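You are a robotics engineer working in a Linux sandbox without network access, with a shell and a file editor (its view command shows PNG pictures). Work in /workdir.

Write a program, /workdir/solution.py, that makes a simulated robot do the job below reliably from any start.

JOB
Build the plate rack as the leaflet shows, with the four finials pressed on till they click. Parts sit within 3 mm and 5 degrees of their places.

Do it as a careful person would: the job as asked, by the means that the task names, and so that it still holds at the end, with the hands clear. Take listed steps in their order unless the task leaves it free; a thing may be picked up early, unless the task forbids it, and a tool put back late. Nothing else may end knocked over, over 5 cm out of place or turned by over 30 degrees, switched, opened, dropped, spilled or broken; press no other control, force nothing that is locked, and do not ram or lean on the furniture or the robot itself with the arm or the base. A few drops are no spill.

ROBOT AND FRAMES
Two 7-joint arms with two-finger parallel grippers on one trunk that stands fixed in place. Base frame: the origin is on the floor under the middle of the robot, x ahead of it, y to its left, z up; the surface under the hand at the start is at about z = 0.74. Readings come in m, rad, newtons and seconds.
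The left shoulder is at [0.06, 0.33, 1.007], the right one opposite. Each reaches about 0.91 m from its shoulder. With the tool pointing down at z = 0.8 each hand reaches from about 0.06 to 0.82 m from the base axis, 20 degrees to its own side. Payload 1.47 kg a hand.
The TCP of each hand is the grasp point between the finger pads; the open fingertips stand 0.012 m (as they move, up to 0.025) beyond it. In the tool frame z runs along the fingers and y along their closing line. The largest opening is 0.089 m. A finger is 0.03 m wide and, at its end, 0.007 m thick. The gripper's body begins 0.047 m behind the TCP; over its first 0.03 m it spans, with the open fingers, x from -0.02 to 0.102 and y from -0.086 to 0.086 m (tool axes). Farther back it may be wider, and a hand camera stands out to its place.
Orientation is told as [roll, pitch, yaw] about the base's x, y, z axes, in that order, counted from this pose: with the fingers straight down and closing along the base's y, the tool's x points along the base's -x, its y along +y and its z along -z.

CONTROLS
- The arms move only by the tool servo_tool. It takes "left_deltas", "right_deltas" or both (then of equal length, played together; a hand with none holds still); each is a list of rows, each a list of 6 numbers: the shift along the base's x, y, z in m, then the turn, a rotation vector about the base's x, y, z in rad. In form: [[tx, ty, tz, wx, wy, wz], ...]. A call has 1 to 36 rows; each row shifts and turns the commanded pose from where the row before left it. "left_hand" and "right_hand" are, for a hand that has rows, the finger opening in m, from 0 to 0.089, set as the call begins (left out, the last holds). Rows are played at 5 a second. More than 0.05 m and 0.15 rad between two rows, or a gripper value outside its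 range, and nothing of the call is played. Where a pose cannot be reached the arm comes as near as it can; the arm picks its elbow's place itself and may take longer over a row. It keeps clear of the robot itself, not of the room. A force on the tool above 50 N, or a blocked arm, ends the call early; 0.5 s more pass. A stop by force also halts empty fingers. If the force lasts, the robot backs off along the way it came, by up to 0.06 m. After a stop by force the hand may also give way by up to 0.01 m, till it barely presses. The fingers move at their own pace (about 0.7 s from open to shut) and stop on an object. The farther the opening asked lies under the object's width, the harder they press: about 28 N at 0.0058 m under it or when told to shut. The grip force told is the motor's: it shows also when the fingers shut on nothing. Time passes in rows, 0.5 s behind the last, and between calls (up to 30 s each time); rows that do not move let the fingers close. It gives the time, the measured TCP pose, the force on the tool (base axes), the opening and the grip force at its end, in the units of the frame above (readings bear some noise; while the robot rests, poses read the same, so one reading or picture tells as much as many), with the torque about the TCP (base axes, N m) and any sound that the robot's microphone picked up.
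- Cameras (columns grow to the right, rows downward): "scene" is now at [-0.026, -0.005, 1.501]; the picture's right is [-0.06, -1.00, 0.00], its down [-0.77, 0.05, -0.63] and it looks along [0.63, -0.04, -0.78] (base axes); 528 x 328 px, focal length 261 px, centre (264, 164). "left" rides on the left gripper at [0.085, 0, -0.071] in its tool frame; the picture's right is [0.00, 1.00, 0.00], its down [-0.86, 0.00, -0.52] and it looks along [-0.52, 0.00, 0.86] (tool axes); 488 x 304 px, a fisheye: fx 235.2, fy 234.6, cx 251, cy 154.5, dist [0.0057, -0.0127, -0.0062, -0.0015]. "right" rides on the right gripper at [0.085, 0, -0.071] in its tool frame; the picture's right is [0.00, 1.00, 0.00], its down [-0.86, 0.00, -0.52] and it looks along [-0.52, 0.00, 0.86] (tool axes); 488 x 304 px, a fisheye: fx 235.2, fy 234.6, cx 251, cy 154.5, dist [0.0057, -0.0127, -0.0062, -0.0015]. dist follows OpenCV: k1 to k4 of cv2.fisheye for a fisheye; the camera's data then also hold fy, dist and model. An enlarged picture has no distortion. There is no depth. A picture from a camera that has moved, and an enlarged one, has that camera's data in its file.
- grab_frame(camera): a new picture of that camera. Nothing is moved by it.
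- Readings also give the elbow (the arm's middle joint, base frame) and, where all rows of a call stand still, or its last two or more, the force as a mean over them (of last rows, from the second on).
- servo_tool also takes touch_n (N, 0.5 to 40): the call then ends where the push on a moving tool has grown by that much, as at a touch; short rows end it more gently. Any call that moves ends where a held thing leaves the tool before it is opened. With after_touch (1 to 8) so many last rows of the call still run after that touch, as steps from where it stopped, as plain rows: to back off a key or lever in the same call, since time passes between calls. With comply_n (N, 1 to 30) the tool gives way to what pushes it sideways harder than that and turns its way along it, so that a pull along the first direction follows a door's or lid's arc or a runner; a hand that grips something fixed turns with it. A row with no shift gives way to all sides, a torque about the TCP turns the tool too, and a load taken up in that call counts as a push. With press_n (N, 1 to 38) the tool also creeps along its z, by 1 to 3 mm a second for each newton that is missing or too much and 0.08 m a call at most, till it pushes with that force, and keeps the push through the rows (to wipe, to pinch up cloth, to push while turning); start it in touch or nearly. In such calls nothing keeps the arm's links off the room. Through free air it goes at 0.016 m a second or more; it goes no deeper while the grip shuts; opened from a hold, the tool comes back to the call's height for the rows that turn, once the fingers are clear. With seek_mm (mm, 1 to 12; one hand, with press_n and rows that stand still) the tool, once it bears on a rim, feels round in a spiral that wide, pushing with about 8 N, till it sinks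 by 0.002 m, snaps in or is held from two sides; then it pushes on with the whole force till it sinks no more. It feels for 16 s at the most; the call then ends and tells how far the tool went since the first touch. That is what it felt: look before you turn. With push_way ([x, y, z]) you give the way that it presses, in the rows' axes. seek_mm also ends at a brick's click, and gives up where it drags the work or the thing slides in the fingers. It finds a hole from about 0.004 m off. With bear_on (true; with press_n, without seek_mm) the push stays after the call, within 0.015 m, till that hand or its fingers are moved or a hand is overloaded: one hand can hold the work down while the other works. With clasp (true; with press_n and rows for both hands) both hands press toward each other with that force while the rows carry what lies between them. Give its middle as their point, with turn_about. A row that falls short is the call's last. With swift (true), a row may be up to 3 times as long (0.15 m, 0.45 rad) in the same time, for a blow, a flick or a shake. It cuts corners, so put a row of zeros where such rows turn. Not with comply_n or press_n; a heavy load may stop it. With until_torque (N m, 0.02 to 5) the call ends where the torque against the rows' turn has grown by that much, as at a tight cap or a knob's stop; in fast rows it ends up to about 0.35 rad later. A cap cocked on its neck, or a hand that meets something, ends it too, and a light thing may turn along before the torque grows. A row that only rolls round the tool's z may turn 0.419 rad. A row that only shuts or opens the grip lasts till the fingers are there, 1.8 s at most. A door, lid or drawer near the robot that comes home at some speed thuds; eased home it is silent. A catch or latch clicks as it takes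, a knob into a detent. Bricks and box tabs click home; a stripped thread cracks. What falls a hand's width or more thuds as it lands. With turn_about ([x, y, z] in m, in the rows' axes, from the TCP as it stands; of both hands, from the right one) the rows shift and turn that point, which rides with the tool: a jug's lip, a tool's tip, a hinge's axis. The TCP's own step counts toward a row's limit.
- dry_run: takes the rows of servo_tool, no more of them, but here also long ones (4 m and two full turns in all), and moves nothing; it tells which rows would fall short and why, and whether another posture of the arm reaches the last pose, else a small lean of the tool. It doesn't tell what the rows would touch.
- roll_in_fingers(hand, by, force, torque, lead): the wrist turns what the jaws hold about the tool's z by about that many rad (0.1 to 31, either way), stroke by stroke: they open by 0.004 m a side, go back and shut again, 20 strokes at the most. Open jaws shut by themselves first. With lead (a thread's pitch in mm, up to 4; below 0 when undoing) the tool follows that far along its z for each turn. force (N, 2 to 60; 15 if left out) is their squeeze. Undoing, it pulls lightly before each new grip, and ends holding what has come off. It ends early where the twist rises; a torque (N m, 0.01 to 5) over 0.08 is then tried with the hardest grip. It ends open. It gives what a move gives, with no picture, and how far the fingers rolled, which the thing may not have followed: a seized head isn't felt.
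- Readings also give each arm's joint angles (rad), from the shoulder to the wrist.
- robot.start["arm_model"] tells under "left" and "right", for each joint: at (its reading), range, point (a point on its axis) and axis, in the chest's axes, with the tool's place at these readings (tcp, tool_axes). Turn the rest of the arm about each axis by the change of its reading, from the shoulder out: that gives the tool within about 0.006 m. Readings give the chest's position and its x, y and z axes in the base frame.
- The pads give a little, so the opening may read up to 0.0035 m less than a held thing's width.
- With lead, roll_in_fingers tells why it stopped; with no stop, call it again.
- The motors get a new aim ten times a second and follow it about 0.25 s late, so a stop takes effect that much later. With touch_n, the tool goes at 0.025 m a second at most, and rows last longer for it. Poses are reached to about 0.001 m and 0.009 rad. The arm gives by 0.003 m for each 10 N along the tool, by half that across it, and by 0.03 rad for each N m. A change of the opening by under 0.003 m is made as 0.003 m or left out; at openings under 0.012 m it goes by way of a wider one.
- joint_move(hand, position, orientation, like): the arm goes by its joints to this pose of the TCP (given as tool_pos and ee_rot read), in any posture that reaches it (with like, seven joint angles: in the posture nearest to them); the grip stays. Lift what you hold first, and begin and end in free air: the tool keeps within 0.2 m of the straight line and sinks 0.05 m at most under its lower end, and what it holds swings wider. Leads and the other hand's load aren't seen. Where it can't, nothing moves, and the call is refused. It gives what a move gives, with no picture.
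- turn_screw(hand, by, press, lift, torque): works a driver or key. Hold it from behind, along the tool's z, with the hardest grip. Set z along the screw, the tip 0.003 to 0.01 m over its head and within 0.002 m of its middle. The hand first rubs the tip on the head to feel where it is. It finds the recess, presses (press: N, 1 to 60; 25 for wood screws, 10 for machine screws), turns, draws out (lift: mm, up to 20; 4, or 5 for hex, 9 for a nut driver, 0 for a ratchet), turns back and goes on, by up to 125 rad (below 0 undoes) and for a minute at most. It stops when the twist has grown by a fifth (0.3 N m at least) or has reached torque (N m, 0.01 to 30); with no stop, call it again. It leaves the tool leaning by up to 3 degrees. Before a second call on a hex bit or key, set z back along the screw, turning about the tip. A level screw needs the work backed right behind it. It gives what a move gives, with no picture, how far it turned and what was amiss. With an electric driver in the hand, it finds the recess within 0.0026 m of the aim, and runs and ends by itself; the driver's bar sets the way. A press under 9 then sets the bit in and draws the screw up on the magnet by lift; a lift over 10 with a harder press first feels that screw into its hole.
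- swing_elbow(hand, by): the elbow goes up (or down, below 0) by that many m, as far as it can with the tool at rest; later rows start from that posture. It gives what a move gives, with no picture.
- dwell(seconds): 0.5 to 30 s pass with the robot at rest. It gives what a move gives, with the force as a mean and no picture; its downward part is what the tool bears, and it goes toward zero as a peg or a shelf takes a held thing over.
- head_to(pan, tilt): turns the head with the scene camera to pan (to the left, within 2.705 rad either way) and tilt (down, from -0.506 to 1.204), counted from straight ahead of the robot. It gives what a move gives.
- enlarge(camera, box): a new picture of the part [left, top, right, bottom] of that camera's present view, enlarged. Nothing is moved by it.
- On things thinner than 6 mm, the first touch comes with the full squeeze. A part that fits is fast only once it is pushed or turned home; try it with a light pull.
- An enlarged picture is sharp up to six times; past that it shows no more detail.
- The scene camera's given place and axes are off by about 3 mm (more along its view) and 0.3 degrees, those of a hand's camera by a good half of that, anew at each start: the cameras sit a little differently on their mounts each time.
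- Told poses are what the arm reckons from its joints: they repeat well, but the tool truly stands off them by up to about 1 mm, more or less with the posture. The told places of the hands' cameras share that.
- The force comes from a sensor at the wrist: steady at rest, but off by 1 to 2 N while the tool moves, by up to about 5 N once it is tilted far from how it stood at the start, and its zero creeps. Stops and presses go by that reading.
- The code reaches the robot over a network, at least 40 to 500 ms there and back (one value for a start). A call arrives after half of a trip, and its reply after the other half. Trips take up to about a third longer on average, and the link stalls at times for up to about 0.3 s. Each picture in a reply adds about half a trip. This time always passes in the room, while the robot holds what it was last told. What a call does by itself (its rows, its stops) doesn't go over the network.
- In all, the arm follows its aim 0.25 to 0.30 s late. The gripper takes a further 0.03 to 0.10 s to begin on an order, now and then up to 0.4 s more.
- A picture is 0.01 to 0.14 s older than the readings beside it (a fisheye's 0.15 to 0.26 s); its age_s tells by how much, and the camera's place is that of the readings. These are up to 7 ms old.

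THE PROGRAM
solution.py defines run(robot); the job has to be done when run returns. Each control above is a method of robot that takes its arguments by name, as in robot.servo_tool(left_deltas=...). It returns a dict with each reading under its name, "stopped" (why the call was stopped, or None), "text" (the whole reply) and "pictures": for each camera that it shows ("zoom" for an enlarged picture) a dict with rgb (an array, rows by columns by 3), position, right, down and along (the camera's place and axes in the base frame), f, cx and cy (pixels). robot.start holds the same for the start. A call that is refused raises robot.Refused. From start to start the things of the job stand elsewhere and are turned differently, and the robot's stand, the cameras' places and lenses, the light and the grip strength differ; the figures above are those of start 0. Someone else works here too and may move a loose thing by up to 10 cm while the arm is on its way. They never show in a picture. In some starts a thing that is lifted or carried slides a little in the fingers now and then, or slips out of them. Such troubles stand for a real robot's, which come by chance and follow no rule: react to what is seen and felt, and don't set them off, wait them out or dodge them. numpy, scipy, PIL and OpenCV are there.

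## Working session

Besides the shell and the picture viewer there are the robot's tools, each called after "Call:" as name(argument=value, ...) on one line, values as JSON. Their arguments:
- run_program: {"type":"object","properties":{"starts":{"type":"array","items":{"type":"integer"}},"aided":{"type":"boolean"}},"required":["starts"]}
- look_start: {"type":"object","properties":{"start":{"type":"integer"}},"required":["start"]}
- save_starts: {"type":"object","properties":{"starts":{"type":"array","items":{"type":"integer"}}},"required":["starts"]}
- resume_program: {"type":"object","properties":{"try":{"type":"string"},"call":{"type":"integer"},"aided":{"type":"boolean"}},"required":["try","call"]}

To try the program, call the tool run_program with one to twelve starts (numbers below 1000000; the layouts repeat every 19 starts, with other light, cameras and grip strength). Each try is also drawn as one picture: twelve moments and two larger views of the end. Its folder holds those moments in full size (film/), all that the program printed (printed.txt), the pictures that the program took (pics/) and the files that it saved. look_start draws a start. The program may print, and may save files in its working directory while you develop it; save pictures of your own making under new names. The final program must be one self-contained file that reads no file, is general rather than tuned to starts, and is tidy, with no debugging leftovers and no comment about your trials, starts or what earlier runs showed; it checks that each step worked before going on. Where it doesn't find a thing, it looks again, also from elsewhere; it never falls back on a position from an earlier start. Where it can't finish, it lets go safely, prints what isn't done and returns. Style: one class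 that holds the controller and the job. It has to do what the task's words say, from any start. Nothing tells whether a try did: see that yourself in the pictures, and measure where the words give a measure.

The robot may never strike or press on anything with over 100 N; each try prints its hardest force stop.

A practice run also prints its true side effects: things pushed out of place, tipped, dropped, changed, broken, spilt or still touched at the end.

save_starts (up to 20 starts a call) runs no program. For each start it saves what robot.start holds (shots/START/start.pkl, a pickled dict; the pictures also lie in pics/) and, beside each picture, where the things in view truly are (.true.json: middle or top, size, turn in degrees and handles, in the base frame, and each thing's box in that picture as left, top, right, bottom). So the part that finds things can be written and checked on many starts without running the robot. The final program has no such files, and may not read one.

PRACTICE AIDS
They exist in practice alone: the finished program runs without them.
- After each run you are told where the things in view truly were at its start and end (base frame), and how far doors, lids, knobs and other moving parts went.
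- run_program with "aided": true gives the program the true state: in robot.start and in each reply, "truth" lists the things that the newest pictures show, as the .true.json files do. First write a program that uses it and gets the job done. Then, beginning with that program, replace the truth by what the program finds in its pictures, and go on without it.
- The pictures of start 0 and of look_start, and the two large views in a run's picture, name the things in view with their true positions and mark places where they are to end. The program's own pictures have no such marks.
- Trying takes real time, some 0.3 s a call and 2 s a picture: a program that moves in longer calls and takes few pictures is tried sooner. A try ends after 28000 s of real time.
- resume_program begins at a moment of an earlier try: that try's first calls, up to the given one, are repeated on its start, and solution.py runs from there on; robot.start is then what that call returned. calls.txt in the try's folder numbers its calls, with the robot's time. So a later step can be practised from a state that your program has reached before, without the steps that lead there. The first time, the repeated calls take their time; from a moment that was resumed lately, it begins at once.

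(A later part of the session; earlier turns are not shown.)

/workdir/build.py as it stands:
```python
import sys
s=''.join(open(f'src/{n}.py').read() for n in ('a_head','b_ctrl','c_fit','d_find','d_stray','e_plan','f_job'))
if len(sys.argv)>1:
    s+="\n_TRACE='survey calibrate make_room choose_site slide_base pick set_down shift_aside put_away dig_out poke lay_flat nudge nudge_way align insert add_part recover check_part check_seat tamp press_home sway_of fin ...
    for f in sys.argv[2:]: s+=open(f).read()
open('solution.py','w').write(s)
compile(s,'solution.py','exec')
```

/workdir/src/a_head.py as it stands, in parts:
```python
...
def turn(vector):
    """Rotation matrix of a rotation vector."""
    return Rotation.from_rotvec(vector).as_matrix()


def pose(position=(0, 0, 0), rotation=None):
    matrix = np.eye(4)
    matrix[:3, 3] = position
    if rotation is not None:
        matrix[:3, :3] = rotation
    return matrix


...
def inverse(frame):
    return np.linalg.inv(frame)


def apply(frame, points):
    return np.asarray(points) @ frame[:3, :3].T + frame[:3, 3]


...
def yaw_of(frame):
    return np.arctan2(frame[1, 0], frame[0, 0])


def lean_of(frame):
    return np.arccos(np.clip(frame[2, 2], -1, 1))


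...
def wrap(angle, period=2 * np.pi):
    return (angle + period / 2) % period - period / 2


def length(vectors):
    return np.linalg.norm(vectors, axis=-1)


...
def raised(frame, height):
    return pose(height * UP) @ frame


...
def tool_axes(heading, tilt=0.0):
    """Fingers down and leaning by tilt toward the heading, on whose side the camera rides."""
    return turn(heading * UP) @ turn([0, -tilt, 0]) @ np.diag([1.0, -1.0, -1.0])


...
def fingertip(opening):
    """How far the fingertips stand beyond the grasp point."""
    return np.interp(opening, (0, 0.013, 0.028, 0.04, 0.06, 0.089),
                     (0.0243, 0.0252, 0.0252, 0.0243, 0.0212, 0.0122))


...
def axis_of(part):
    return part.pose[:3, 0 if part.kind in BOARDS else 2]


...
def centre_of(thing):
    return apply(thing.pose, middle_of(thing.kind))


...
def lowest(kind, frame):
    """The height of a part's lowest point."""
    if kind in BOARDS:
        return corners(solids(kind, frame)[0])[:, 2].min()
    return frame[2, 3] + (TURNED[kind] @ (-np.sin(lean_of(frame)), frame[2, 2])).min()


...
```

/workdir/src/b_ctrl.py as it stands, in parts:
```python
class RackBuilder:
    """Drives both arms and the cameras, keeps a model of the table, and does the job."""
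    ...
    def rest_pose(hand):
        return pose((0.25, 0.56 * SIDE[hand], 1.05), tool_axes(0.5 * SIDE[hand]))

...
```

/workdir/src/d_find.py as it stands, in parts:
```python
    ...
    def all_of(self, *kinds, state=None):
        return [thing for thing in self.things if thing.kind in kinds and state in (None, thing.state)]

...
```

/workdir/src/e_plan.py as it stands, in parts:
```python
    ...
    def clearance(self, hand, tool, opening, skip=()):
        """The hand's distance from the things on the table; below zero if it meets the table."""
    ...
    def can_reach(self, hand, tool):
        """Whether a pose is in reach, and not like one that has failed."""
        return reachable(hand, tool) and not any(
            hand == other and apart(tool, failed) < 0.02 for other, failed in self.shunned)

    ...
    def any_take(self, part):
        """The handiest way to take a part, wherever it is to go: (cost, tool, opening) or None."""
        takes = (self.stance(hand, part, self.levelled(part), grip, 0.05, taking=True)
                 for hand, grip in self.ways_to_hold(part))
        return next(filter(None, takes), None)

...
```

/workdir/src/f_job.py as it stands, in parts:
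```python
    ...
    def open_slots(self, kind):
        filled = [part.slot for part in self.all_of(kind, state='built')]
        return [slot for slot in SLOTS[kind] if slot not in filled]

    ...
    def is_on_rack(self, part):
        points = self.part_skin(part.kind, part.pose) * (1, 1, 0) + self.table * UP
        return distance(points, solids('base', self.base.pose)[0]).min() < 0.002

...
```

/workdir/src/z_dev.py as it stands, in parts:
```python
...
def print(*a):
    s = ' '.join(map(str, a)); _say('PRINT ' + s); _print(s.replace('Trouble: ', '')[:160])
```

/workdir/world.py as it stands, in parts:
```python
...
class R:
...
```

```bash
cd /workdir; cat src/d_find.py; cat n3.py world.py
```

```text
    # ------------------------------------------------------------------ finding things

    def all_of(self, *kinds, state=None):
        return [thing for thing in self.things if thing.kind in kinds and state in (None, thing.state)]

    def forget(self, thing):
        self.things = [other for other in self.things if other is not thing]
        self.last_seen[thing.kind] = thing.pose

    @staticmethod
    def tints(rgb):
        """Redness, yellowness and brightness, on a log scale."""
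        logs = np.log(rgb + 6)
        return np.stack([logs[..., 0] - logs[..., 1], logs[..., 1] - logs[..., 2], logs.mean(-1)], -1)

    def colours(self, rgb, camera):
        """Masks of the pixels that have the colour of each material."""
        table, wood_redness = self.palette.get(camera, self.palette['scene'])
        red, yellow, light = np.moveaxis((self.tints(rgb) - table) / (wood_redness, wood_redness, 1), -1, 0)
        return {'table': (red < 0.35) & (abs(yellow) < 0.3),
                'paper': (red > 0.3) & (red < 0.75) & (yellow < 0) & (light > 0.1),
                'orange': (red > 1.1) & (yellow > 0.6),
                'wood': (red > 0.72) & (red < 1.35) & (yellow < 0.5) & (light > 0.1),
                'walnut': (red > 1.25) & (yellow < 0.75) & (light < 0.2)}

    def top_view(self, views):
        """The head camera's views laid onto the table, sorted into colours."""
        level = self.table + 0.02
        grid = np.stack(np.broadcast_arrays(MAP_X[:, None], MAP_Y, level), -1)
        rgb, seen = np.zeros(grid.shape, np.float32), np.zeros(grid.shape[:2], bool)
        for view in sorted(views, key=lambda view: view.f):
            pixels = project(view, grid)[0]
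            inside = ((pixels > 1) & (pixels < np.array(view.rgb.shape[1::-1]) - 2)).all(-1)
            rgb[inside] = sample(view.rgb, pixels)[inside]
            seen |= inside
        top = SimpleNamespace(views=views, eye=views[0].pose[:3, 3], level=level)
        seen &= ~self.shadow(top, views[0].screens)
        if 'scene' not in self.palette:
            middle = self.tints(rgb[seen & (abs(grid[..., 0] - 0.6) < 0.25) & (abs(grid[..., 1]) < 0.5)])
            green = middle[:, 0] < np.percentile(middle[:, 0], 10) + 0.04
            self.palette['scene'] = [np.median(middle[green], 0), 0.175]
        vars(top).update({name: mask & seen for name, mask in self.colours(rgb, 'scene').items()})
        return top

    @staticmethod
    def along_sight(top, points, level):
        """Where the lines of sight to these points cross a level."""
        return top.eye + (points - top.eye) * ((level - top.eye[2]) / (points[..., 2:] - top.eye[2]))

    def shadow(self, top, bodies):
        """The cells of the top view that these solids cover."""
        mask = np.zeros((len(MAP_X), len(MAP_Y)), np.uint8)
        for frame, half, is_round in bodies:
            points = corners((frame, half + 0.002, is_round))
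            points[:, 2] = np.minimum(points[:, 2], top.eye[2] - 0.01)
            cells = (self.along_sight(top, points, top.level)[:, 1::-1] - (MAP_Y[0], MAP_X[0])) / CELL
            cv2.fillConvexPoly(mask, cv2.convexHull(np.round(cells).astype(np.int32)), 1)
        return mask > 0

    def unexplained(self, top, mask):
        """The part of a mask that lies over the table and that no known thing covers."""
        known = [solid for thing in self.things for solid in solids(thing.kind, thing.pose)]
        return mask & ~self.shadow(top, known) & self.table_top

    def best_overlay(self, top, mask, weigh, radius, yaws, level):
        """The score and pose at which a pattern of weights covers the most of a mask."""
        steps = np.arange(-round(radius / CELL), round(radius / CELL) + 1) * CELL
        x, y = np.meshgrid(steps, steps, indexing='ij')
        best = (-1.0, None)
        for yaw in yaws:
            weights = weigh(x * np.cos(yaw) + y * np.sin(yaw), y * np.cos(yaw) - x * np.sin(yaw))
            weights = (weights / weights[weights > 0].sum()).astype(np.float32)
            score = cv2.filter2D(mask.astype(np.float32), -1, weights, borderType=cv2.BORDER_CONSTANT)
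            row, column = np.unravel_index(score.argmax(), score.shape)
            if score[row, column] > best[0]:
                spot = self.along_sight(top, np.array([MAP_X[row], MAP_Y[column], top.level]), level)
                best = (score[row, column], upright(spot, yaw))
        return best

    def find_board(self, top, kind, mask, level, yaws=np.radians(np.arange(0, 180, 3))):
        """The pose of the best match for a board whose top lies at that level, or None."""
        (long, wide, thick), holes, _ = BOARDS[kind]

        def weigh(x, y):
            outside = np.maximum(abs(x) - long / 2, abs(y) - wide / 2)
            weights = np.where(outside < 0, 1.0, -0.7 * (outside < 0.012))
            for hole_x, hole_y in holes:
                weights[np.hypot(x - hole_x, y - hole_y) < BORE] = -1
            return weights

        score, frame = self.best_overlay(top, self.unexplained(top, mask), weigh,
                                         np.hypot(long, wide) / 2 + 0.015, yaws, level)
        return raised(frame, -thick) if score > 0.25 else None

    def adopt(self, views, guesses, sigma, need, pivot=np.eye(4)):
        """Fits each guess (a list of things) and keeps the best one if it is really there."""
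        known, best = self.things, None
        for things in guesses:
            self.things = known + things
            group = self.group(things, sigma, things[0].pose @ pivot)
            self.fit(views, [group])
            if group.quality > (best.quality if best else need):
                best = group
        self.things = known + (best.things if best else [])
        return best

    def find_base(self, top):
        """Finds the base, with all that has been built on it."""
        rack = self.rack() if self.base else [thing_at('base', upright((0, 0, 0), np.pi / 2), 'built')]
        self.things = [thing for thing in self.things if thing.state not in ('built', 'started')]
        frame = self.find_board(top, 'base', top.wood, self.table + 0.022)
        if frame is not None:
            yaw = yaw_of(rack[0].pose)
            move = upright(frame[:3, 3], wrap(yaw_of(frame) - yaw, np.pi) + yaw) @ inverse(rack[0].pose)
            for thing in rack:
                thing.pose = move @ thing.pose
            if self.adopt(top.views, [rack], (0.004, 0.004, FIXED, FIXED, FIXED, 0.03), 0.45):
                self.base = rack[0]
                return
        self.things += rack * (self.base is not None)
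        raise RuntimeError('the base is not to be seen')

    def find_holder(self, top):
        """Finds the peg holder, full of pegs, and which way round it stands."""
        frame = self.find_board(top, 'holder', top.orange, self.table + 0.013)
        if frame is not None:
            frames = [upright((*frame[:2, 3], self.table), yaw_of(frame) + flip) for flip in (0, np.pi)]
            guesses = [[thing_at('holder', frame, 'fixed')]
                       + [thing_at(kind, frame @ pose(spot), 'stored') for kind, spot in POCKETS]
                       for frame in frames]
            self.adopt(top.views, guesses, (0.008, 0.012, FIXED, FIXED, FIXED, 0.03), 0.3)

    def find_battens(self, top):
        def weigh(x, y):
            outside = np.maximum(abs(x) - 0.113, abs(abs(y) - 0.084) - 0.008)
            return np.where(outside < 0, 1.0, -0.3 * (outside < 0.02))

        score, frame = self.best_overlay(top, self.unexplained(top, top.orange), weigh, 0.17,
                                         np.radians(np.arange(0, 180, 5)), self.table + 0.01)
        if score > 0.05:
            pair = [thing_at('batten', frame @ pose((0, y, -0.01)), 'fixed') for y in (-0.084, 0.084)]
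            self.adopt(top.views, [pair], (0.012, 0.003, FIXED, FIXED, FIXED, 0.01), 0.0)

    def find_leaflet(self, top):
        """The leaflet is only an obstacle: a sheet that leans back from its lower edge."""
        def weigh(x, y):
            return np.where((abs(x) < 0.217) & (y > 0) & (y < 0.03), 1.0,
                            -1.0 * ((abs(x) < 0.25) & (abs(y) < 0.03)))

        score, frame = self.best_overlay(top, top.paper & (MAP_X[:, None] > 0.55), weigh, 0.26,
                                         np.radians(np.arange(-130, -49, 3)), self.table)
        if score > 0.2:
            self.things.append(thing_at('leaflet', frame @ pose(rotation=turn([-0.55, 0, 0])), 'fixed'))

    def find_bar(self, top, kind):
        """Finds a rail or a strip, which may lie on the battens, off them, or askew on one."""
        mask = top.wood if kind == 'rail' else top.walnut
        frame = self.find_board(top, kind, mask, self.table + 0.008 + BOARDS[kind][0][2])
        if frame is None:
            return None
        guesses = [[thing_at(kind, frame @ about_middle(kind, turn([roll, 0, 0])))]
                   for roll in (0, -0.7, 0.7)]
        return self.adopt(top.views, guesses, (0.005, 0.003, 0.003, 0.15, 0.03, 0.025), 0.4)

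    def blobs(self, top, mask, smallest, largest):
        """The patches of a mask with an area in that range, each as points on the map's level."""
        mask = cv2.morphologyEx(self.unexplained(top, mask).astype(np.uint8), cv2.MORPH_OPEN,
                                np.ones((3, 3), np.uint8))
        count, labels, stats, _ = cv2.connectedComponentsWithStats(mask)
        for label in np.argsort(-stats[1:, cv2.CC_STAT_AREA]) + 1:
            if smallest < stats[label, cv2.CC_STAT_AREA] * CELL ** 2 < largest:
                rows, columns = np.nonzero(labels == label)
                yield np.c_[MAP_X[rows], MAP_Y[columns], np.full(len(rows), top.level)]

    def find_finials(self, top):
        for blob in self.blobs(top, top.walnut | top.orange, 0.00012, 0.002):
            spot = self.along_sight(top, blob.mean(0), self.table + 0.014)
            if len(self.all_of('finial')) < 4:
                self.adopt(top.views, [[thing_at('finial', raised(pose(spot), -0.014))]],
                           (0.006, 0.006, FIXED, FIXED, FIXED, FIXED), 0.55)

    def find_missing(self, top):
        """Looks in a top view for everything that the model lacks."""
        if not self.all_of('leaflet'):
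            self.find_leaflet(top)
        if not self.all_of('holder'):
            self.find_holder(top)
        for kind in ('rail', 'strip'):
            while len(self.all_of(kind)) < 2 and self.find_bar(top, kind):
                pass
        if not self.all_of('batten'):
            self.find_battens(top)
        self.find_finials(top)

    def map_table(self, top):
        """Notes the table's outline, its near edge and where it is bare."""
        table = cv2.morphologyEx(top.table.astype(np.uint8), cv2.MORPH_CLOSE, np.ones((13, 13), np.uint8))
        row = (table[:, abs(MAP_Y) < 0.15].mean(1) > 0.7).argmax()
        self.table_edge = self.along_sight(top, np.array([MAP_X[row], 0, top.level]), self.table)[0] + 0.015
        self.bare = cv2.distanceTransform(table, cv2.DIST_L2, 3) * CELL
        patches = cv2.findContours(np.uint8(self.bare > 0.015), cv2.RETR_EXTERNAL, cv2.CHAIN_APPROX_SIMPLE)[0]
        rim = cv2.convexHull(np.concatenate([p for p in patches if cv2.contourArea(p) * CELL ** 2 > 0.02]))
        inside = cv2.dilate(cv2.fillConvexPoly(np.zeros_like(table), rim, 1), np.ones((11, 11), np.uint8))
        self.table_top = (inside > 0) & (MAP_X[:, None] > self.table_edge)

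    def survey(self):
        """Looks over the whole table with the head camera, both arms aside."""
        self.use(None)
        self.lens['scene'] = self.robot.grab_frame(camera='scene')['pictures']['scene']
        views = [self.view_of('scene', self.lens['scene'])]
        for near, far in ((0.3, 0.62), (0.56, 0.98)):
            for middle in (0.42, 0.0, -0.42):
                views.append(self.look('scene', [(x, middle + y, self.table)
                                                 for x in (near, far) for y in (-0.23, 0.23)]))
        top = self.top_view(views)
        top.views = views[1:]
        self.top = top
        self.map_table(top)
        if self.base is None or not self.refit(top.views, self.rack_group(0.005)):
            self.find_base(top)
        self.check_known(top.views)
        if self.site is None:
            self.find_missing(top)

    def rack(self):
        return [self.base] + [thing for thing in self.things
                              if thing.state in ('built', 'started') and thing is not self.base]

    def rack_group(self, doubt=0.002):
        return self.group(self.rack(), (doubt, doubt, FIXED, FIXED, FIXED, 5 * doubt))

    def loose_group(self, part):
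        """A loose part with the freedom that its way of lying leaves it."""
        if part.kind in BOARDS:
            return self.group([part], (0.006, 0.003, 0.006, 0.08, 0.03, 0.015))
        if part.state == 'stored':
            return self.group([part], (0.0015, 0.0015, 0.0003, 0.008, 0.008, FIXED))
        swing = (0.2 if part.kind == 'finial' else 0.03) if off_kilter(part) else FIXED
        return self.group([part], (0.004, 0.004, FIXED, FIXED, FIXED, swing), pose(centre_of(part)))

    def seat_group(self, part, doubt):
        """A part in its slot, of which only the height is in doubt, and a bar's slope."""
        slope = 5 * doubt if part.kind in BOARDS else 0.003
        return self.group([part], (0.0003, 0.0003, doubt, 0.003, slope, FIXED))

    def refit(self, views, group, need=0.5):
        """Fits a group anew. Returns if it is there, or None if too little of it is in view."""
        poses = [thing.pose for thing in group.things]
        self.fit(views, [group])
        if group.count >= 20 and group.quality > need:
            return True
        for thing, frame in zip(group.things, poses):
            thing.pose = frame
        return False if group.count >= 20 else None

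    def check_known(self, views):
        """Refits what the model holds, and forgets the loose things that are no longer there."""
        for holder in self.all_of('holder'):
            pegs = self.all_of('post', 'dowel', state='stored')
            self.refit(views, self.group([holder] + pegs, (0.004, 0.004, FIXED, FIXED, FIXED, 0.01)))
        if self.all_of('batten'):
            self.refit(views, self.group(self.all_of('batten'), (0.004, 0.004, FIXED, FIXED, FIXED, 0.01)))
        for part in self.all_of(*SLOTS, state='loose'):
            swing = 0.02 if part.kind in BOARDS or off_kilter(part) else FIXED
            slid = self.group([part], (0.004, 0.004, FIXED, FIXED, FIXED, swing), pose(centre_of(part)))
            if self.refit(views, slid, 0.65) is False:
                self.forget(part)
from world import *
r=np.random.default_rng(int(sys.argv[1]))
for i in range(int(sys.argv[2])):
    k=int(r.choice([0,1,3,5,6,7,8,10]))
    S=world(k,'finial',3)
    loc=(r.uniform(-.12,.12),r.uniform(-.032,.032),0)
    c=L.apply(S.base.pose,loc)
    p=lying(S,'finial',c[0],c[1],r.uniform(0,360),0.762)
    if r.random()<.2: p.pose=L.pose((c[0],c[1],.762))
    far=(c-S.base.pose[:3,3])[0]
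    t=time.time(); take=S.any_take(p); plan=None
    if take:
        for spot in S.free_spots(p):
            plan=S.plan(p,spot,aside=True)
            if plan and S.usable(p,spot): break
    print(k,c[:2].round(3),'loc',np.round(loc[:2],3),'far',round(far,3),L._f(p.pose),'take',L._f(take),'plan',plan is not None,round(time.time()-t,1),flush=True)
    if not take:
        t=time.time(); print('   nudge',L._f(S.nudge_way(p)),round(time.time()-t,1),flush=True)
# world.py: offline planning world. S=world(layout, kind, n_built, base=(x,y,yawdeg))
import sys,os,pickle,time,numpy as np,importlib.util
from types import SimpleNamespace as NS
os.makedirs('/tmp/mock',exist_ok=True); os.chdir('/tmp/mock')
spec=importlib.util.spec_from_file_location('sol','/workdir/solution.py'); L=importlib.util.module_from_spec(spec); spec.loader.exec_module(L)
L._PICKLE=False
class R:
    class Refused(Exception): pass
    def __init__(s,st): s.start=st
def world(k,kind,n,base=None):
    S=L.RackBuilder(R(pickle.load(open(f'/workdir/shots/{k}/start.pkl','rb'))))
    S.things,S.bare,S.table_edge,S.table_top=pickle.load(open(f'/workdir/data/w2_{k}.pkl','rb'))
    S.things=[NS(**{**vars(L.thing_at('post',0)),**vars(t)}) for t in S.things]; S.base=S.all_of('base')[0]
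    for h in L.SIDE: S.aim[h]=S.rest_pose(h)
    S.base.pose=S.choose_site() if base is None else L.upright((*base[:2],0.74),np.radians(base[2])); S.site=S.base.pose
    S.things=[t for t in S.things if not(t.kind=='finial' and S.in_the_way(t,t.pose,0.018))]
    for kd,slots in L.SLOTS.items():
        slots=sorted(slots,key=lambda s:(s[1],s[0]))
        parts=sorted(S.all_of(kd),key=lambda p:p.pose[:2,3]@(1,0.2))
        m=n if kd==kind else len(slots)
        for p,s in zip(parts[:m],slots): p.pose,p.state,p.slot=S.base.pose@L.pose(s),'built',s
        if kd==kind:
            if len(parts)>m: S.forget(parts[m])
            break
    return S
def lying(S,kind,x,y,yaw,z=None):
    f=L.pose((x,y,0),L.turn(np.radians(yaw)*L.UP)@(L.turn([0,np.pi/2,0]) if kind in L.TURNED else np.eye(3)))@L.pose(-L.middle_of(kind))
    p=L.thing_at(kind,L.raised(f,(z or S.table)-L.lowest(kind,f))); S.things.append(p); return p
```

```bash
cd /workdir; rm -rf src_bak_ctx10; cp -r src src_bak_ctx10; cat src/c_fit.py | head -60; for r in 124 125 126 127 128 129; do echo == $r; grep -n -E "PRINT|GAVEUP|INJECT" runs/027_start$r/trace.txt | cut -c1-150; done
```

```text
    # ------------------------------------------------------------------ fitting outlines

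    def view_of(self, camera, picture):
        """An enlarged picture with its camera's corrected pose, and the hands as they stood."""
        told = self.told_pose(picture)
        return SimpleNamespace(
            camera=camera, told=told, pose=told @ twist(self.mount[camera]), f=picture['f'],
            centre=np.array([picture['cx'], picture['cy']]) - 0.5, maps={},
            rgb=blur(np.asarray(picture['rgb'], np.float32), 0.7), screens=self.hand_screens(camera))

    def edge_points(self, view, things):
        """The things' outline points that the view shows, with their normals in the picture."""
        eye = view.pose[:3, 3]
        points, tangents, owners = [], [], []
        for k, thing in enumerate(things):
            step = np.clip(5 * length(thing.pose[:3, 3] - eye) / view.f, 0.0012, 0.004)
            where, along = outline(thing.kind, thing.pose, eye, step)
            points.append(where)
            tangents.append(along)
            owners.append(np.full(len(where), k))
        points, tangents, owners = map(np.concatenate, (points, tangents, owners))
        pixels, depth = project(view, points)
        along = project(view, points + 1e-4 * tangents)[0] - pixels
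        keep = ((pixels > 6) & (pixels < np.array(view.rgb.shape[1::-1]) - 7)).all(1)
        keep &= (depth > 0.03) & (length(along) * depth / view.f > 2e-5)
        for solid in view.screens:
            keep[keep] = ~hidden(points[keep], eye, solid, 0.0005)
        for other in self.things:
            own = np.array([other is thing for thing in things])[owners]
            for solid in solids(other.kind, other.pose):
                for among, grow in ((keep & ~own, 0.0004), (keep & own, -0.0007)):
                    if among.any() and (grow > 0 or solid[2]):
                        keep[among] = ~hidden(points[among], eye, solid, grow)
        along = along[keep] / length(along[keep])[:, None]
        return SimpleNamespace(points=points[keep], pixels=pixels[keep],
                               normals=along[:, ::-1] * (1, -1),
                               unit=np.maximum(0.8, 0.00025 * view.f / depth[keep]))

    @staticmethod
    def edge_maps(view, reach):
        """For twelve directions, how much of an edge (up to 255) lies within that many pixels."""
        if 0 not in view.maps:
            level = blur(view.rgb.mean(2), 4)[..., None] + 25
            gx = cv2.Sobel(view.rgb, -1, 1, 0) / (8 * level)
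            gy = cv2.Sobel(view.rgb, -1, 0, 1) / (8 * level)
            xx, xy, yy = (blur((a * b).mean(2), 1.2) for a, b in ((gx, gx), (gx, gy), (gy, gy)))
            across = [np.sqrt(abs(xx * c * c + 2 * xy * c * s + yy * s * s))
                      for c, s in ((np.cos(a), np.sin(a)) for a in np.arange(12) * np.pi / 12)]
            excess = [np.maximum(across[k] - 1.5 * across[k - 6], 0) for k in range(12)]
            view.maps[0] = np.array([255 * e / (e + 0.012) for e in excess], np.uint8)
        if reach not in view.maps:
            disc = cv2.getStructuringElement(cv2.MORPH_ELLIPSE, (reach | 1, reach | 1))
            view.maps[reach] = np.array([blur(cv2.dilate(m, disc), reach / 2)
                                         for m in view.maps[0]])
        return view.maps[reach]

    def search(self, views, group):
        """Moves a group to the pose within its doubt that puts its outline on the most edges."""
        sigma = np.r_[group.sigma, np.zeros(2 * len(views))]
== 124
175:PRINT Trouble: the fingers missed the holes of the base.
1356:    INJECT in finial@[0.5838 0.0583 0.8905 y103.1 l0.1]
1361:PRINT Trouble: INJ in finial.
1749:    INJECT in finial@[0.5770 0.0773 0.8918 y103.5 l0.0]
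1753:PRINT Trouble: INJ in finial.
1790:PRINT Trouble: a finial is nowhere to be seen.
2027:PRINT Trouble: a finial is not where it was seen.
2270:    INJECT in finial@[0.5633 0.0234 0.8904 y103.5 l0.3]
2274:PRINT Trouble: INJ in finial.
2348:PRINT Trouble: no hand gets at a finial.
2368:PRINT Trouble: no hand gets at a finial.
2386:PRINT Trouble: no hand gets at a finial.
2404:PRINT Trouble: no hand gets at a finial.
2405:PRINT GAVE UP finial the same step failed again and again
2406:GAVEUP
2530:PRINT Trouble: the left hand did not reach its place.
2545:PRINT Trouble: the left hand did not reach its place.
2611:PRINT The rack is built.
2612:PRINT real 3022 cpu 444 MB 365
== 125
1357:PRINT Trouble: a finial slipped out of the fingers.
1446:    INJECT in finial@[0.5515 0.0716 0.8895 y92.7 l0.1]
1450:PRINT Trouble: INJ in finial.
1517:PRINT Trouble: no hand gets at a finial.
1538:PRINT Trouble: no hand gets at a finial.
1557:PRINT Trouble: no hand gets at a finial.
1576:PRINT Trouble: no hand gets at a finial.
1577:PRINT GAVE UP finial the same step failed again and again
1578:GAVEUP
1599:    INJECT off finial@[0.5348 -0.0075 0.9017 y92.7 l0.1]
1603:PRINT Trouble: INJ off finial.
1814:PRINT Trouble: no hand gets at a finial.
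1834:PRINT Trouble: no hand gets at a finial.
1852:PRINT Trouble: no hand gets at a finial.
1870:PRINT Trouble: no hand gets at a finial.
1888:PRINT Trouble: no hand gets at a finial.
1889:PRINT GAVE UP finial the same step failed again and again
1890:GAVEUP
2065:PRINT Trouble: no hand gets at a finial.
2190:PRINT Trouble: a finial cannot be taken where it lies.
2316:PRINT Trouble: no hand gets at a finial.
2335:PRINT Trouble: no hand gets at a finial.
2352:PRINT Trouble: no hand gets at a finial.
2486:PRINT Trouble: no hand gets at a finial.
2505:PRINT Trouble: no hand gets at a finial.
2522:PRINT Trouble: no hand gets at a finial.
2539:PRINT Trouble: no hand gets at a finial.
2556:PRINT Trouble: no hand gets at a finial.
2557:PRINT GAVE UP finial the same step failed again and again
2558:GAVEUP
2566:PRINT The rack is built.
2567:PRINT real 3826 cpu 1231 MB 371
== 126
112:PRINT Trouble: a finial is not where it was seen.
290:PRINT Trouble: a post slipped out of the fingers.
353:PRINT Trouble: the post in the hand and the rack cannot be made out.
403:PRINT Trouble: the left hand did not reach its place.
429:PRINT Trouble: the left hand did not reach its place.
529:PRINT Trouble: a rail slipped out of the fingers.
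1596:    INJECT off finial@[0.5327 -0.2067 0.8909 y112.6 l0.3]
1600:PRINT Trouble: INJ off finial.
1693:    INJECT in finial@[0.5268 -0.0088 0.8890 y112.2 l0.1]
1697:PRINT Trouble: INJ in finial.
1755:PRINT Trouble: no hand gets at a finial.
1776:PRINT Trouble: no hand gets at a finial.
1795:PRINT Trouble: no hand gets at a finial.
1814:PRINT Trouble: no hand gets at a finial.
1815:PRINT GAVE UP finial the same step failed again and again
1816:GAVEUP
1837:    INJECT off finial@[0.6193 -0.1645 0.9121 y112.1 l0.2]
1841:PRINT Trouble: INJ off finial.
2084:PRINT Trouble: no hand gets at a finial.
2106:PRINT Trouble: no hand gets at a finial.
2126:PRINT Trouble: no hand gets at a finial.
2146:PRINT Trouble: no hand gets at a finial.
2166:PRINT Trouble: no hand gets at a finial.
2167:PRINT GAVE UP finial the same step failed again and again
2168:GAVEUP
2358:PRINT Trouble: the right hand did not reach its place.
2373:PRINT Trouble: the right hand did not reach its place.
2424:PRINT The rack is built.
2425:PRINT real 3354 cpu 505 MB 379
== 127
1232:PRINT Trouble: the fingers did not close on a strip.
1331:    INJECT hover finial@[0.5384 -0.0375 0.8941 y93.5 l0.0]
1334:PRINT Trouble: INJ hover finial.
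1440:    INJECT hover finial@[0.6229 0.2179 0.8913 y92.9 l0.3]
1444:PRINT Trouble: INJ hover finial.
1549:PRINT Trouble: a finial is not where it was seen.
1608:    INJECT in finial@[0.5806 0.1545 0.8896 y92.8 l0.4]
1612:PRINT Trouble: INJ in finial.
1687:PRINT Trouble: no hand gets at a finial.
1707:PRINT Trouble: no hand gets at a finial.
1725:PRINT Trouble: no hand gets at a finial.
1726:PRINT GAVE UP finial the same step failed again and again
1727:GAVEUP
1754:PRINT Trouble: the right hand did not reach its place.
1787:    INJECT in finial@[0.5643 0.1004 0.8896 y93.2 l0.1]
1791:PRINT Trouble: INJ in finial.
1856:PRINT Trouble: no hand gets at a finial.
1875:PRINT Trouble: no hand gets at a finial.
1892:PRINT Trouble: no hand gets at a finial.
1893:PRINT GAVE UP finial the same step failed again and again
1894:GAVEUP
1902:PRINT The rack is built.
1903:PRINT real 1910 cpu 193 MB 374
== 128
1013:PRINT Trouble: the dowel does not go down.
1643:PRINT Trouble: the fingers did not close on a strip.
1741:    INJECT off finial@[0.5371 -0.1654 0.8960 y79.3 l0.3]
1746:PRINT Trouble: INJ off finial.
1835:    INJECT off finial@[0.6591 -0.1768 0.9080 y79.3 l0.3]
1839:PRINT Trouble: INJ off finial.
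1952:    INJECT in finial@[0.6293 0.0563 0.8892 y79.3 l0.4]
1956:PRINT Trouble: INJ in finial.
2031:PRINT Trouble: no hand gets at a finial.
2051:PRINT Trouble: no hand gets at a finial.
2069:PRINT Trouble: no hand gets at a finial.
2087:PRINT Trouble: no hand gets at a finial.
2088:PRINT GAVE UP finial the same step failed again and again
2089:GAVEUP
2204:    INJECT hover finial@[0.6471 -0.1526 0.8922 y78.9 l0.2]
2208:PRINT Trouble: INJ hover finial.
2349:PRINT Trouble: no hand gets at a finial.
2368:PRINT Trouble: no hand gets at a finial.
2385:PRINT Trouble: no hand gets at a finial.
2402:PRINT Trouble: no hand gets at a finial.
2403:PRINT GAVE UP finial the same step failed again and again
2404:GAVEUP
2412:PRINT The rack is built.
2413:PRINT real 3449 cpu 287 MB 368
== 129
1243:    INJECT in finial@[0.5804 0.0635 0.8895 y91.3 l0.3]
1248:PRINT Trouble: INJ in finial.
1316:PRINT Trouble: no hand gets at a finial.
1393:    INJECT off finial@[0.6480 0.0257 0.9062 y91.5 l0.1]
1397:PRINT Trouble: INJ off finial.
1489:    INJECT in finial@[0.5962 0.1985 0.8902 y91.5 l0.4]
1493:PRINT Trouble: INJ in finial.
1550:PRINT Trouble: no hand gets at a finial.
1570:PRINT Trouble: no hand gets at a finial.
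1588:PRINT Trouble: no hand gets at a finial.
1606:PRINT Trouble: no hand gets at a finial.
1607:PRINT GAVE UP finial the same step failed again and again
1608:GAVEUP
1649:PRINT Trouble: a finial slipped out of the fingers.
1735:PRINT Trouble: the right hand did not reach its place.
1749:PRINT Trouble: the right hand did not reach its place.
1754:PRINT Trouble: a finial slipped out of the fingers.
1845:PRINT Trouble: no hand gets at a finial.
1864:PRINT Trouble: no hand gets at a finial.
1865:PRINT GAVE UP finial the same step failed again and again
1866:GAVEUP
1874:PRINT The rack is built.
1875:PRINT real 2259 cpu 363 MB 363
```

```bash
cd /workdir; python3 build.py dev; cat > cases.py <<'E'
from world import *
import glob,re
sys.modules['__main__'].Refused=Exception
def load(run,f):
    k=int(run.split('start')[1])%19
    S=L.RackBuilder(R(pickle.load(open(f'/workdir/shots/{k}/start.pkl','rb'))))
    S.__dict__.update(pickle.load(open(f,'rb'))); S.troubles=(RuntimeError,ValueError); S.shunned=[]; S.unrest=0.0; S.working=None
    for h in L.SIDE: S.aim[h]=S.rest_pose(h)
    return S
if __name__=='__main__':
    out=[]
    for run in sorted(glob.glob('/workdir/runs/027_start*')):
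        seen=[]
        for f in sorted(glob.glob(run+'/st*.pkl')):
            S=load(run,f)
            if S.open_slots('strip') or S.held is not None: continue
            for p in S.all_of('finial',state='loose'):
                c=L.centre_of(p); loc=L.apply(L.inverse(S.base.pose),c)
                if abs(loc[0])<.2 and abs(loc[1])<.13 and not any(L.length(c-s)<.006 for s in seen):
                    seen.append(c); t=S.any_take(p)
                    print(run[-3:],f[-7:-4],'loc',loc.round(3),'lean',round(np.degrees(L.lean_of(p.pose))),'axis',(S.base.pose[:3,:3].T@L.axis_of(p)).round(2),'x',c[:2].round(2),'take',t is not None,flush=True)
                    if t is None:
                        d={k:v for k,v in S.__dict__.items() if k not in ('robot','skins','top','lens')}
                        out.append((run,f,[i for i,t in enumerate(S.things) if t is p][0]))
    pickle.dump(out,open('/workdir/data/wedged.pkl','wb'))
E
time python3 cases.py
```

```text
123 007 loc [-0.143 -0.108  0.013] lean 103 axis [ 0.52 -0.83 -0.22] x [ 0.67 -0.04] take False
123 098 loc [-0.067  0.108  0.013] lean 105 axis [-0.96 -0.09 -0.26] x [0.45 0.04] take False
123 147 loc [-0.173 -0.07   0.012] lean 98 axis [-0.78  0.6  -0.15] x [ 0.63 -0.07] take True
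123 978 loc [-0.133  0.084  0.012] lean 90 axis [ 1. -0. -0.] x [ 0.48 -0.03] take False
124 004 loc [0.193 0.063 0.015] lean 0 axis [-0.  0.  1.] x [0.45 0.27] take True
124 122 loc [-0.006  0.051  0.033] lean 91 axis [-0.65 -0.76 -0.02] x [0.51 0.08] take False
124 209 loc [-0.125  0.13   0.012] lean 90 axis [-0.99 -0.16  0.  ] x [ 0.46 -0.06] take False
124 267 loc [-0.091 -0.032  0.03 ] lean 90 axis [-0.63  0.78  0.  ] x [0.61 0.01] take False
125 020 loc [ 0.136 -0.087  0.012] lean 90 axis [ 1.   -0.06  0.  ] x [0.63 0.26] take False
125 020 loc [-0.074  0.01   0.033] lean 103 axis [-0.56 -0.8  -0.22] x [0.55 0.05] take False
125 116 loc [ 0.061 -0.089  0.012] lean 91 axis [ 0.86 -0.52 -0.02] x [0.64 0.19] take False
125 170 loc [ 0.063 -0.1    0.012] lean 100 axis [ 0.75 -0.64 -0.17] x [0.65 0.19] take False
126 006 loc [0.109 0.122 0.015] lean 0 axis [0. 0. 1.] x [ 0.39 -0.02] take True
126 052 loc [-0.117  0.102  0.012] lean 100 axis [-0.6   0.79 -0.17] x [ 0.49 -0.22] take False
126 084 loc [0.102 0.028 0.032] lean 96 axis [-0.35  0.93 -0.1 ] x [0.48 0.01] take False
126 198 loc [-0.1    0.043  0.032] lean 102 axis [ 0.21 -0.96 -0.21] x [ 0.54 -0.18] take False
127 020 loc [ 0.073 -0.001  0.032] lean 0 axis [ 0. -0.  1.] x [0.58 0.16] take False
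127 851 loc [-0.071  0.108  0.015] lean 0 axis [ 0. -0.  1.] x [0.48 0.01] take True
128 219 loc [0.178 0.061 0.015] lean 0 axis [-0.  0.  1.] x [0.59 0.16] take True
128 372 loc [0.081 0.001 0.032] lean 0 axis [-0.  0.  1.] x [0.63 0.06] take False
128 503 loc [-0.098 -0.053  0.033] lean 87 axis [-0.01 -1.    0.04] x [ 0.65 -0.13] take False
129 115 loc [ 0.034 -0.034  0.031] lean 90 axis [-0.65  0.76  0.  ] x [0.63 0.16] take False
129 795 loc [0.192 0.075 0.015] lean 0 axis [0. 0. 1.] x [0.52 0.31] take True
129 795 loc [0.004 0.105 0.015] lean 0 axis [0. 0. 1.] x [0.49 0.12] take True
129 827 loc [-0.068  0.021  0.032] lean 0 axis [0. 0. 1.] x [0.58 0.05] take False
real	1m16.508s
user	0m8.186s
sys	0m4.812s
```

```bash
cd /workdir; cat > ball.py <<'E'
from cases import *
import itertools
for run,f,i in pickle.load(open('/workdir/data/wedged.pkl','rb')):
    S=load(run,f); p=S.things[i]
    if S.is_on_rack(p) and abs(L.apply(L.inverse(S.base.pose),L.centre_of(p))[1])<.072: p.pose=L.raised(p.pose,S.table+.022-L.lowest('finial',p.pose))
    c=L.centre_of(p); loc=L.apply(L.inverse(S.base.pose),c)
    h0=L.wrap(L.yaw_of(S.base.pose)-np.pi/2,np.pi); t=time.time(); found=[]; n=0
    for dh,tilt,spin in itertools.product(np.arange(-8,9)*np.pi/12,np.r_[np.arange(-12,8)*.05,np.arange(4,14)*.1],(0,)):
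        axes=L.tool_axes(h0+dh,tilt)@L.turn(spin*L.UP)
        for across,depth in itertools.product((0,-.006,.006,-.012,.012),(0.005,0.001)):
            tool=L.pose(c+depth*axes[:,2]-axes@(across,0,L.fingertip(.028)),axes)
            hands=[h for h in L.SIDE if S.can_reach(h,tool)]
            if hands:
                n+=1
                if S.clearance(hands[0],tool,.034,[p])>.0005: found.append((round(np.degrees(dh)),round(tilt,2),across,depth))
    print(run[-3:],f[-7:-4],loc.round(3),n,len(found),round(time.time()-t,1),sorted(found,key=lambda a:abs(a[2])-a[3]+abs(a[1])*.001)[:4],flush=True)
E
time python3 ball.py
```

```text
123 007 [-0.143 -0.108  0.013] 3735 390 2.6 [(-60, np.float64(-0.2), 0, 0.005), (-45, np.float64(-0.2), 0, 0.005), (-60, np.float64(-0.25), 0, 0.005), (-45, np.float64(-0.25), 0, 0.005)]
123 098 [-0.067  0.108  0.013] 5100 382 4.1 [(-60, np.float64(0.5), 0, 0.005), (120, np.float64(-0.5), 0, 0.005), (120, np.float64(-0.55), 0, 0.005), (-60, np.float64(0.6), 0, 0.005)]
123 978 [-0.133  0.084  0.012] 5100 48 3.1 [(15, np.float64(0.7), 0, 0.001), (0, np.float64(0.8), 0, 0.001), (15, np.float64(0.8), 0, 0.001), (0, np.float64(0.9), 0, 0.001)]
124 122 [-0.006  0.051  0.034] 5077 0 5.9 []
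124 209 [-0.125  0.13   0.012] 5100 1308 4.1 [(-45, np.float64(0.05), 0, 0.005), (-120, np.float64(-0.1), 0, 0.005), (-60, np.float64(0.1), 0, 0.005), (-45, np.float64(0.1), 0, 0.005)]
124 267 [-0.091 -0.032  0.034] 4708 0 4.8 []
125 020 [ 0.136 -0.087  0.012] 4481 56 3.1 [(15, np.float64(-0.4), 0, 0.005), (15, np.float64(-0.45), 0, 0.005), (15, np.float64(-0.5), 0, 0.005), (0, np.float64(-0.35), 0, 0.001)]
125 020 [-0.074  0.01   0.035] 5072 2 5.6 [(0, np.float64(1.3), -0.006, 0.001), (0, np.float64(1.3), -0.012, 0.001)]
125 116 [ 0.061 -0.089  0.012] 4277 39 3.2 [(0, np.float64(-0.35), 0, 0.005), (0, np.float64(-0.4), 0, 0.005), (0, np.float64(-0.35), 0, 0.001), (0, np.float64(-0.4), 0, 0.001)]
125 170 [ 0.063 -0.1    0.012] 4215 157 3.4 [(0, np.float64(-0.25), 0, 0.005), (-30, np.float64(-0.3), 0, 0.005), (-15, np.float64(-0.3), 0, 0.005), (0, np.float64(-0.3), 0, 0.005)]
126 052 [-0.117  0.102  0.012] 4724 385 3.7 [(-120, np.float64(-0.45), 0, 0.005), (-120, np.float64(-0.5), 0, 0.005), (-120, np.float64(-0.55), 0, 0.005), (-105, np.float64(-0.55), 0, 0.005)]
126 084 [0.102 0.028 0.034] 5100 2 5.7 [(-45, np.float64(1.3), -0.006, 0.001), (-45, np.float64(1.3), -0.012, 0.001)]
126 198 [-0.1    0.043  0.034] 4765 11 4.6 [(75, np.float64(1.1), -0.006, 0.005), (75, np.float64(1.2), -0.006, 0.005), (75, np.float64(1.0), -0.006, 0.001), (75, np.float64(1.1), -0.006, 0.001)]
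127 020 [ 0.073 -0.001  0.037] 4763 2 5.4 [(0, np.float64(0.1), -0.006, 0.001), (0, np.float64(0.15), -0.012, 0.001)]
128 372 [0.081 0.001 0.037] 4530 1 5.0 [(0, np.float64(0.15), -0.012, 0.001)]
128 503 [-0.098 -0.053  0.034] 3943 20 4.0 [(75, np.float64(1.1), -0.006, 0.005), (90, np.float64(1.1), -0.006, 0.005), (75, np.float64(1.2), -0.006, 0.005), (90, np.float64(1.2), -0.006, 0.005)]
129 115 [ 0.034 -0.034  0.034] 4376 0 4.9 []
129 827 [-0.068  0.021  0.037] 4960 3 5.9 [(0, np.float64(-0.15), -0.006, 0.005), (0, np.float64(-0.15), -0.006, 0.001), (0, np.float64(-0.1), -0.012, 0.001)]
real	1m20.196s
user	1m19.661s
sys	0m0.428s
```

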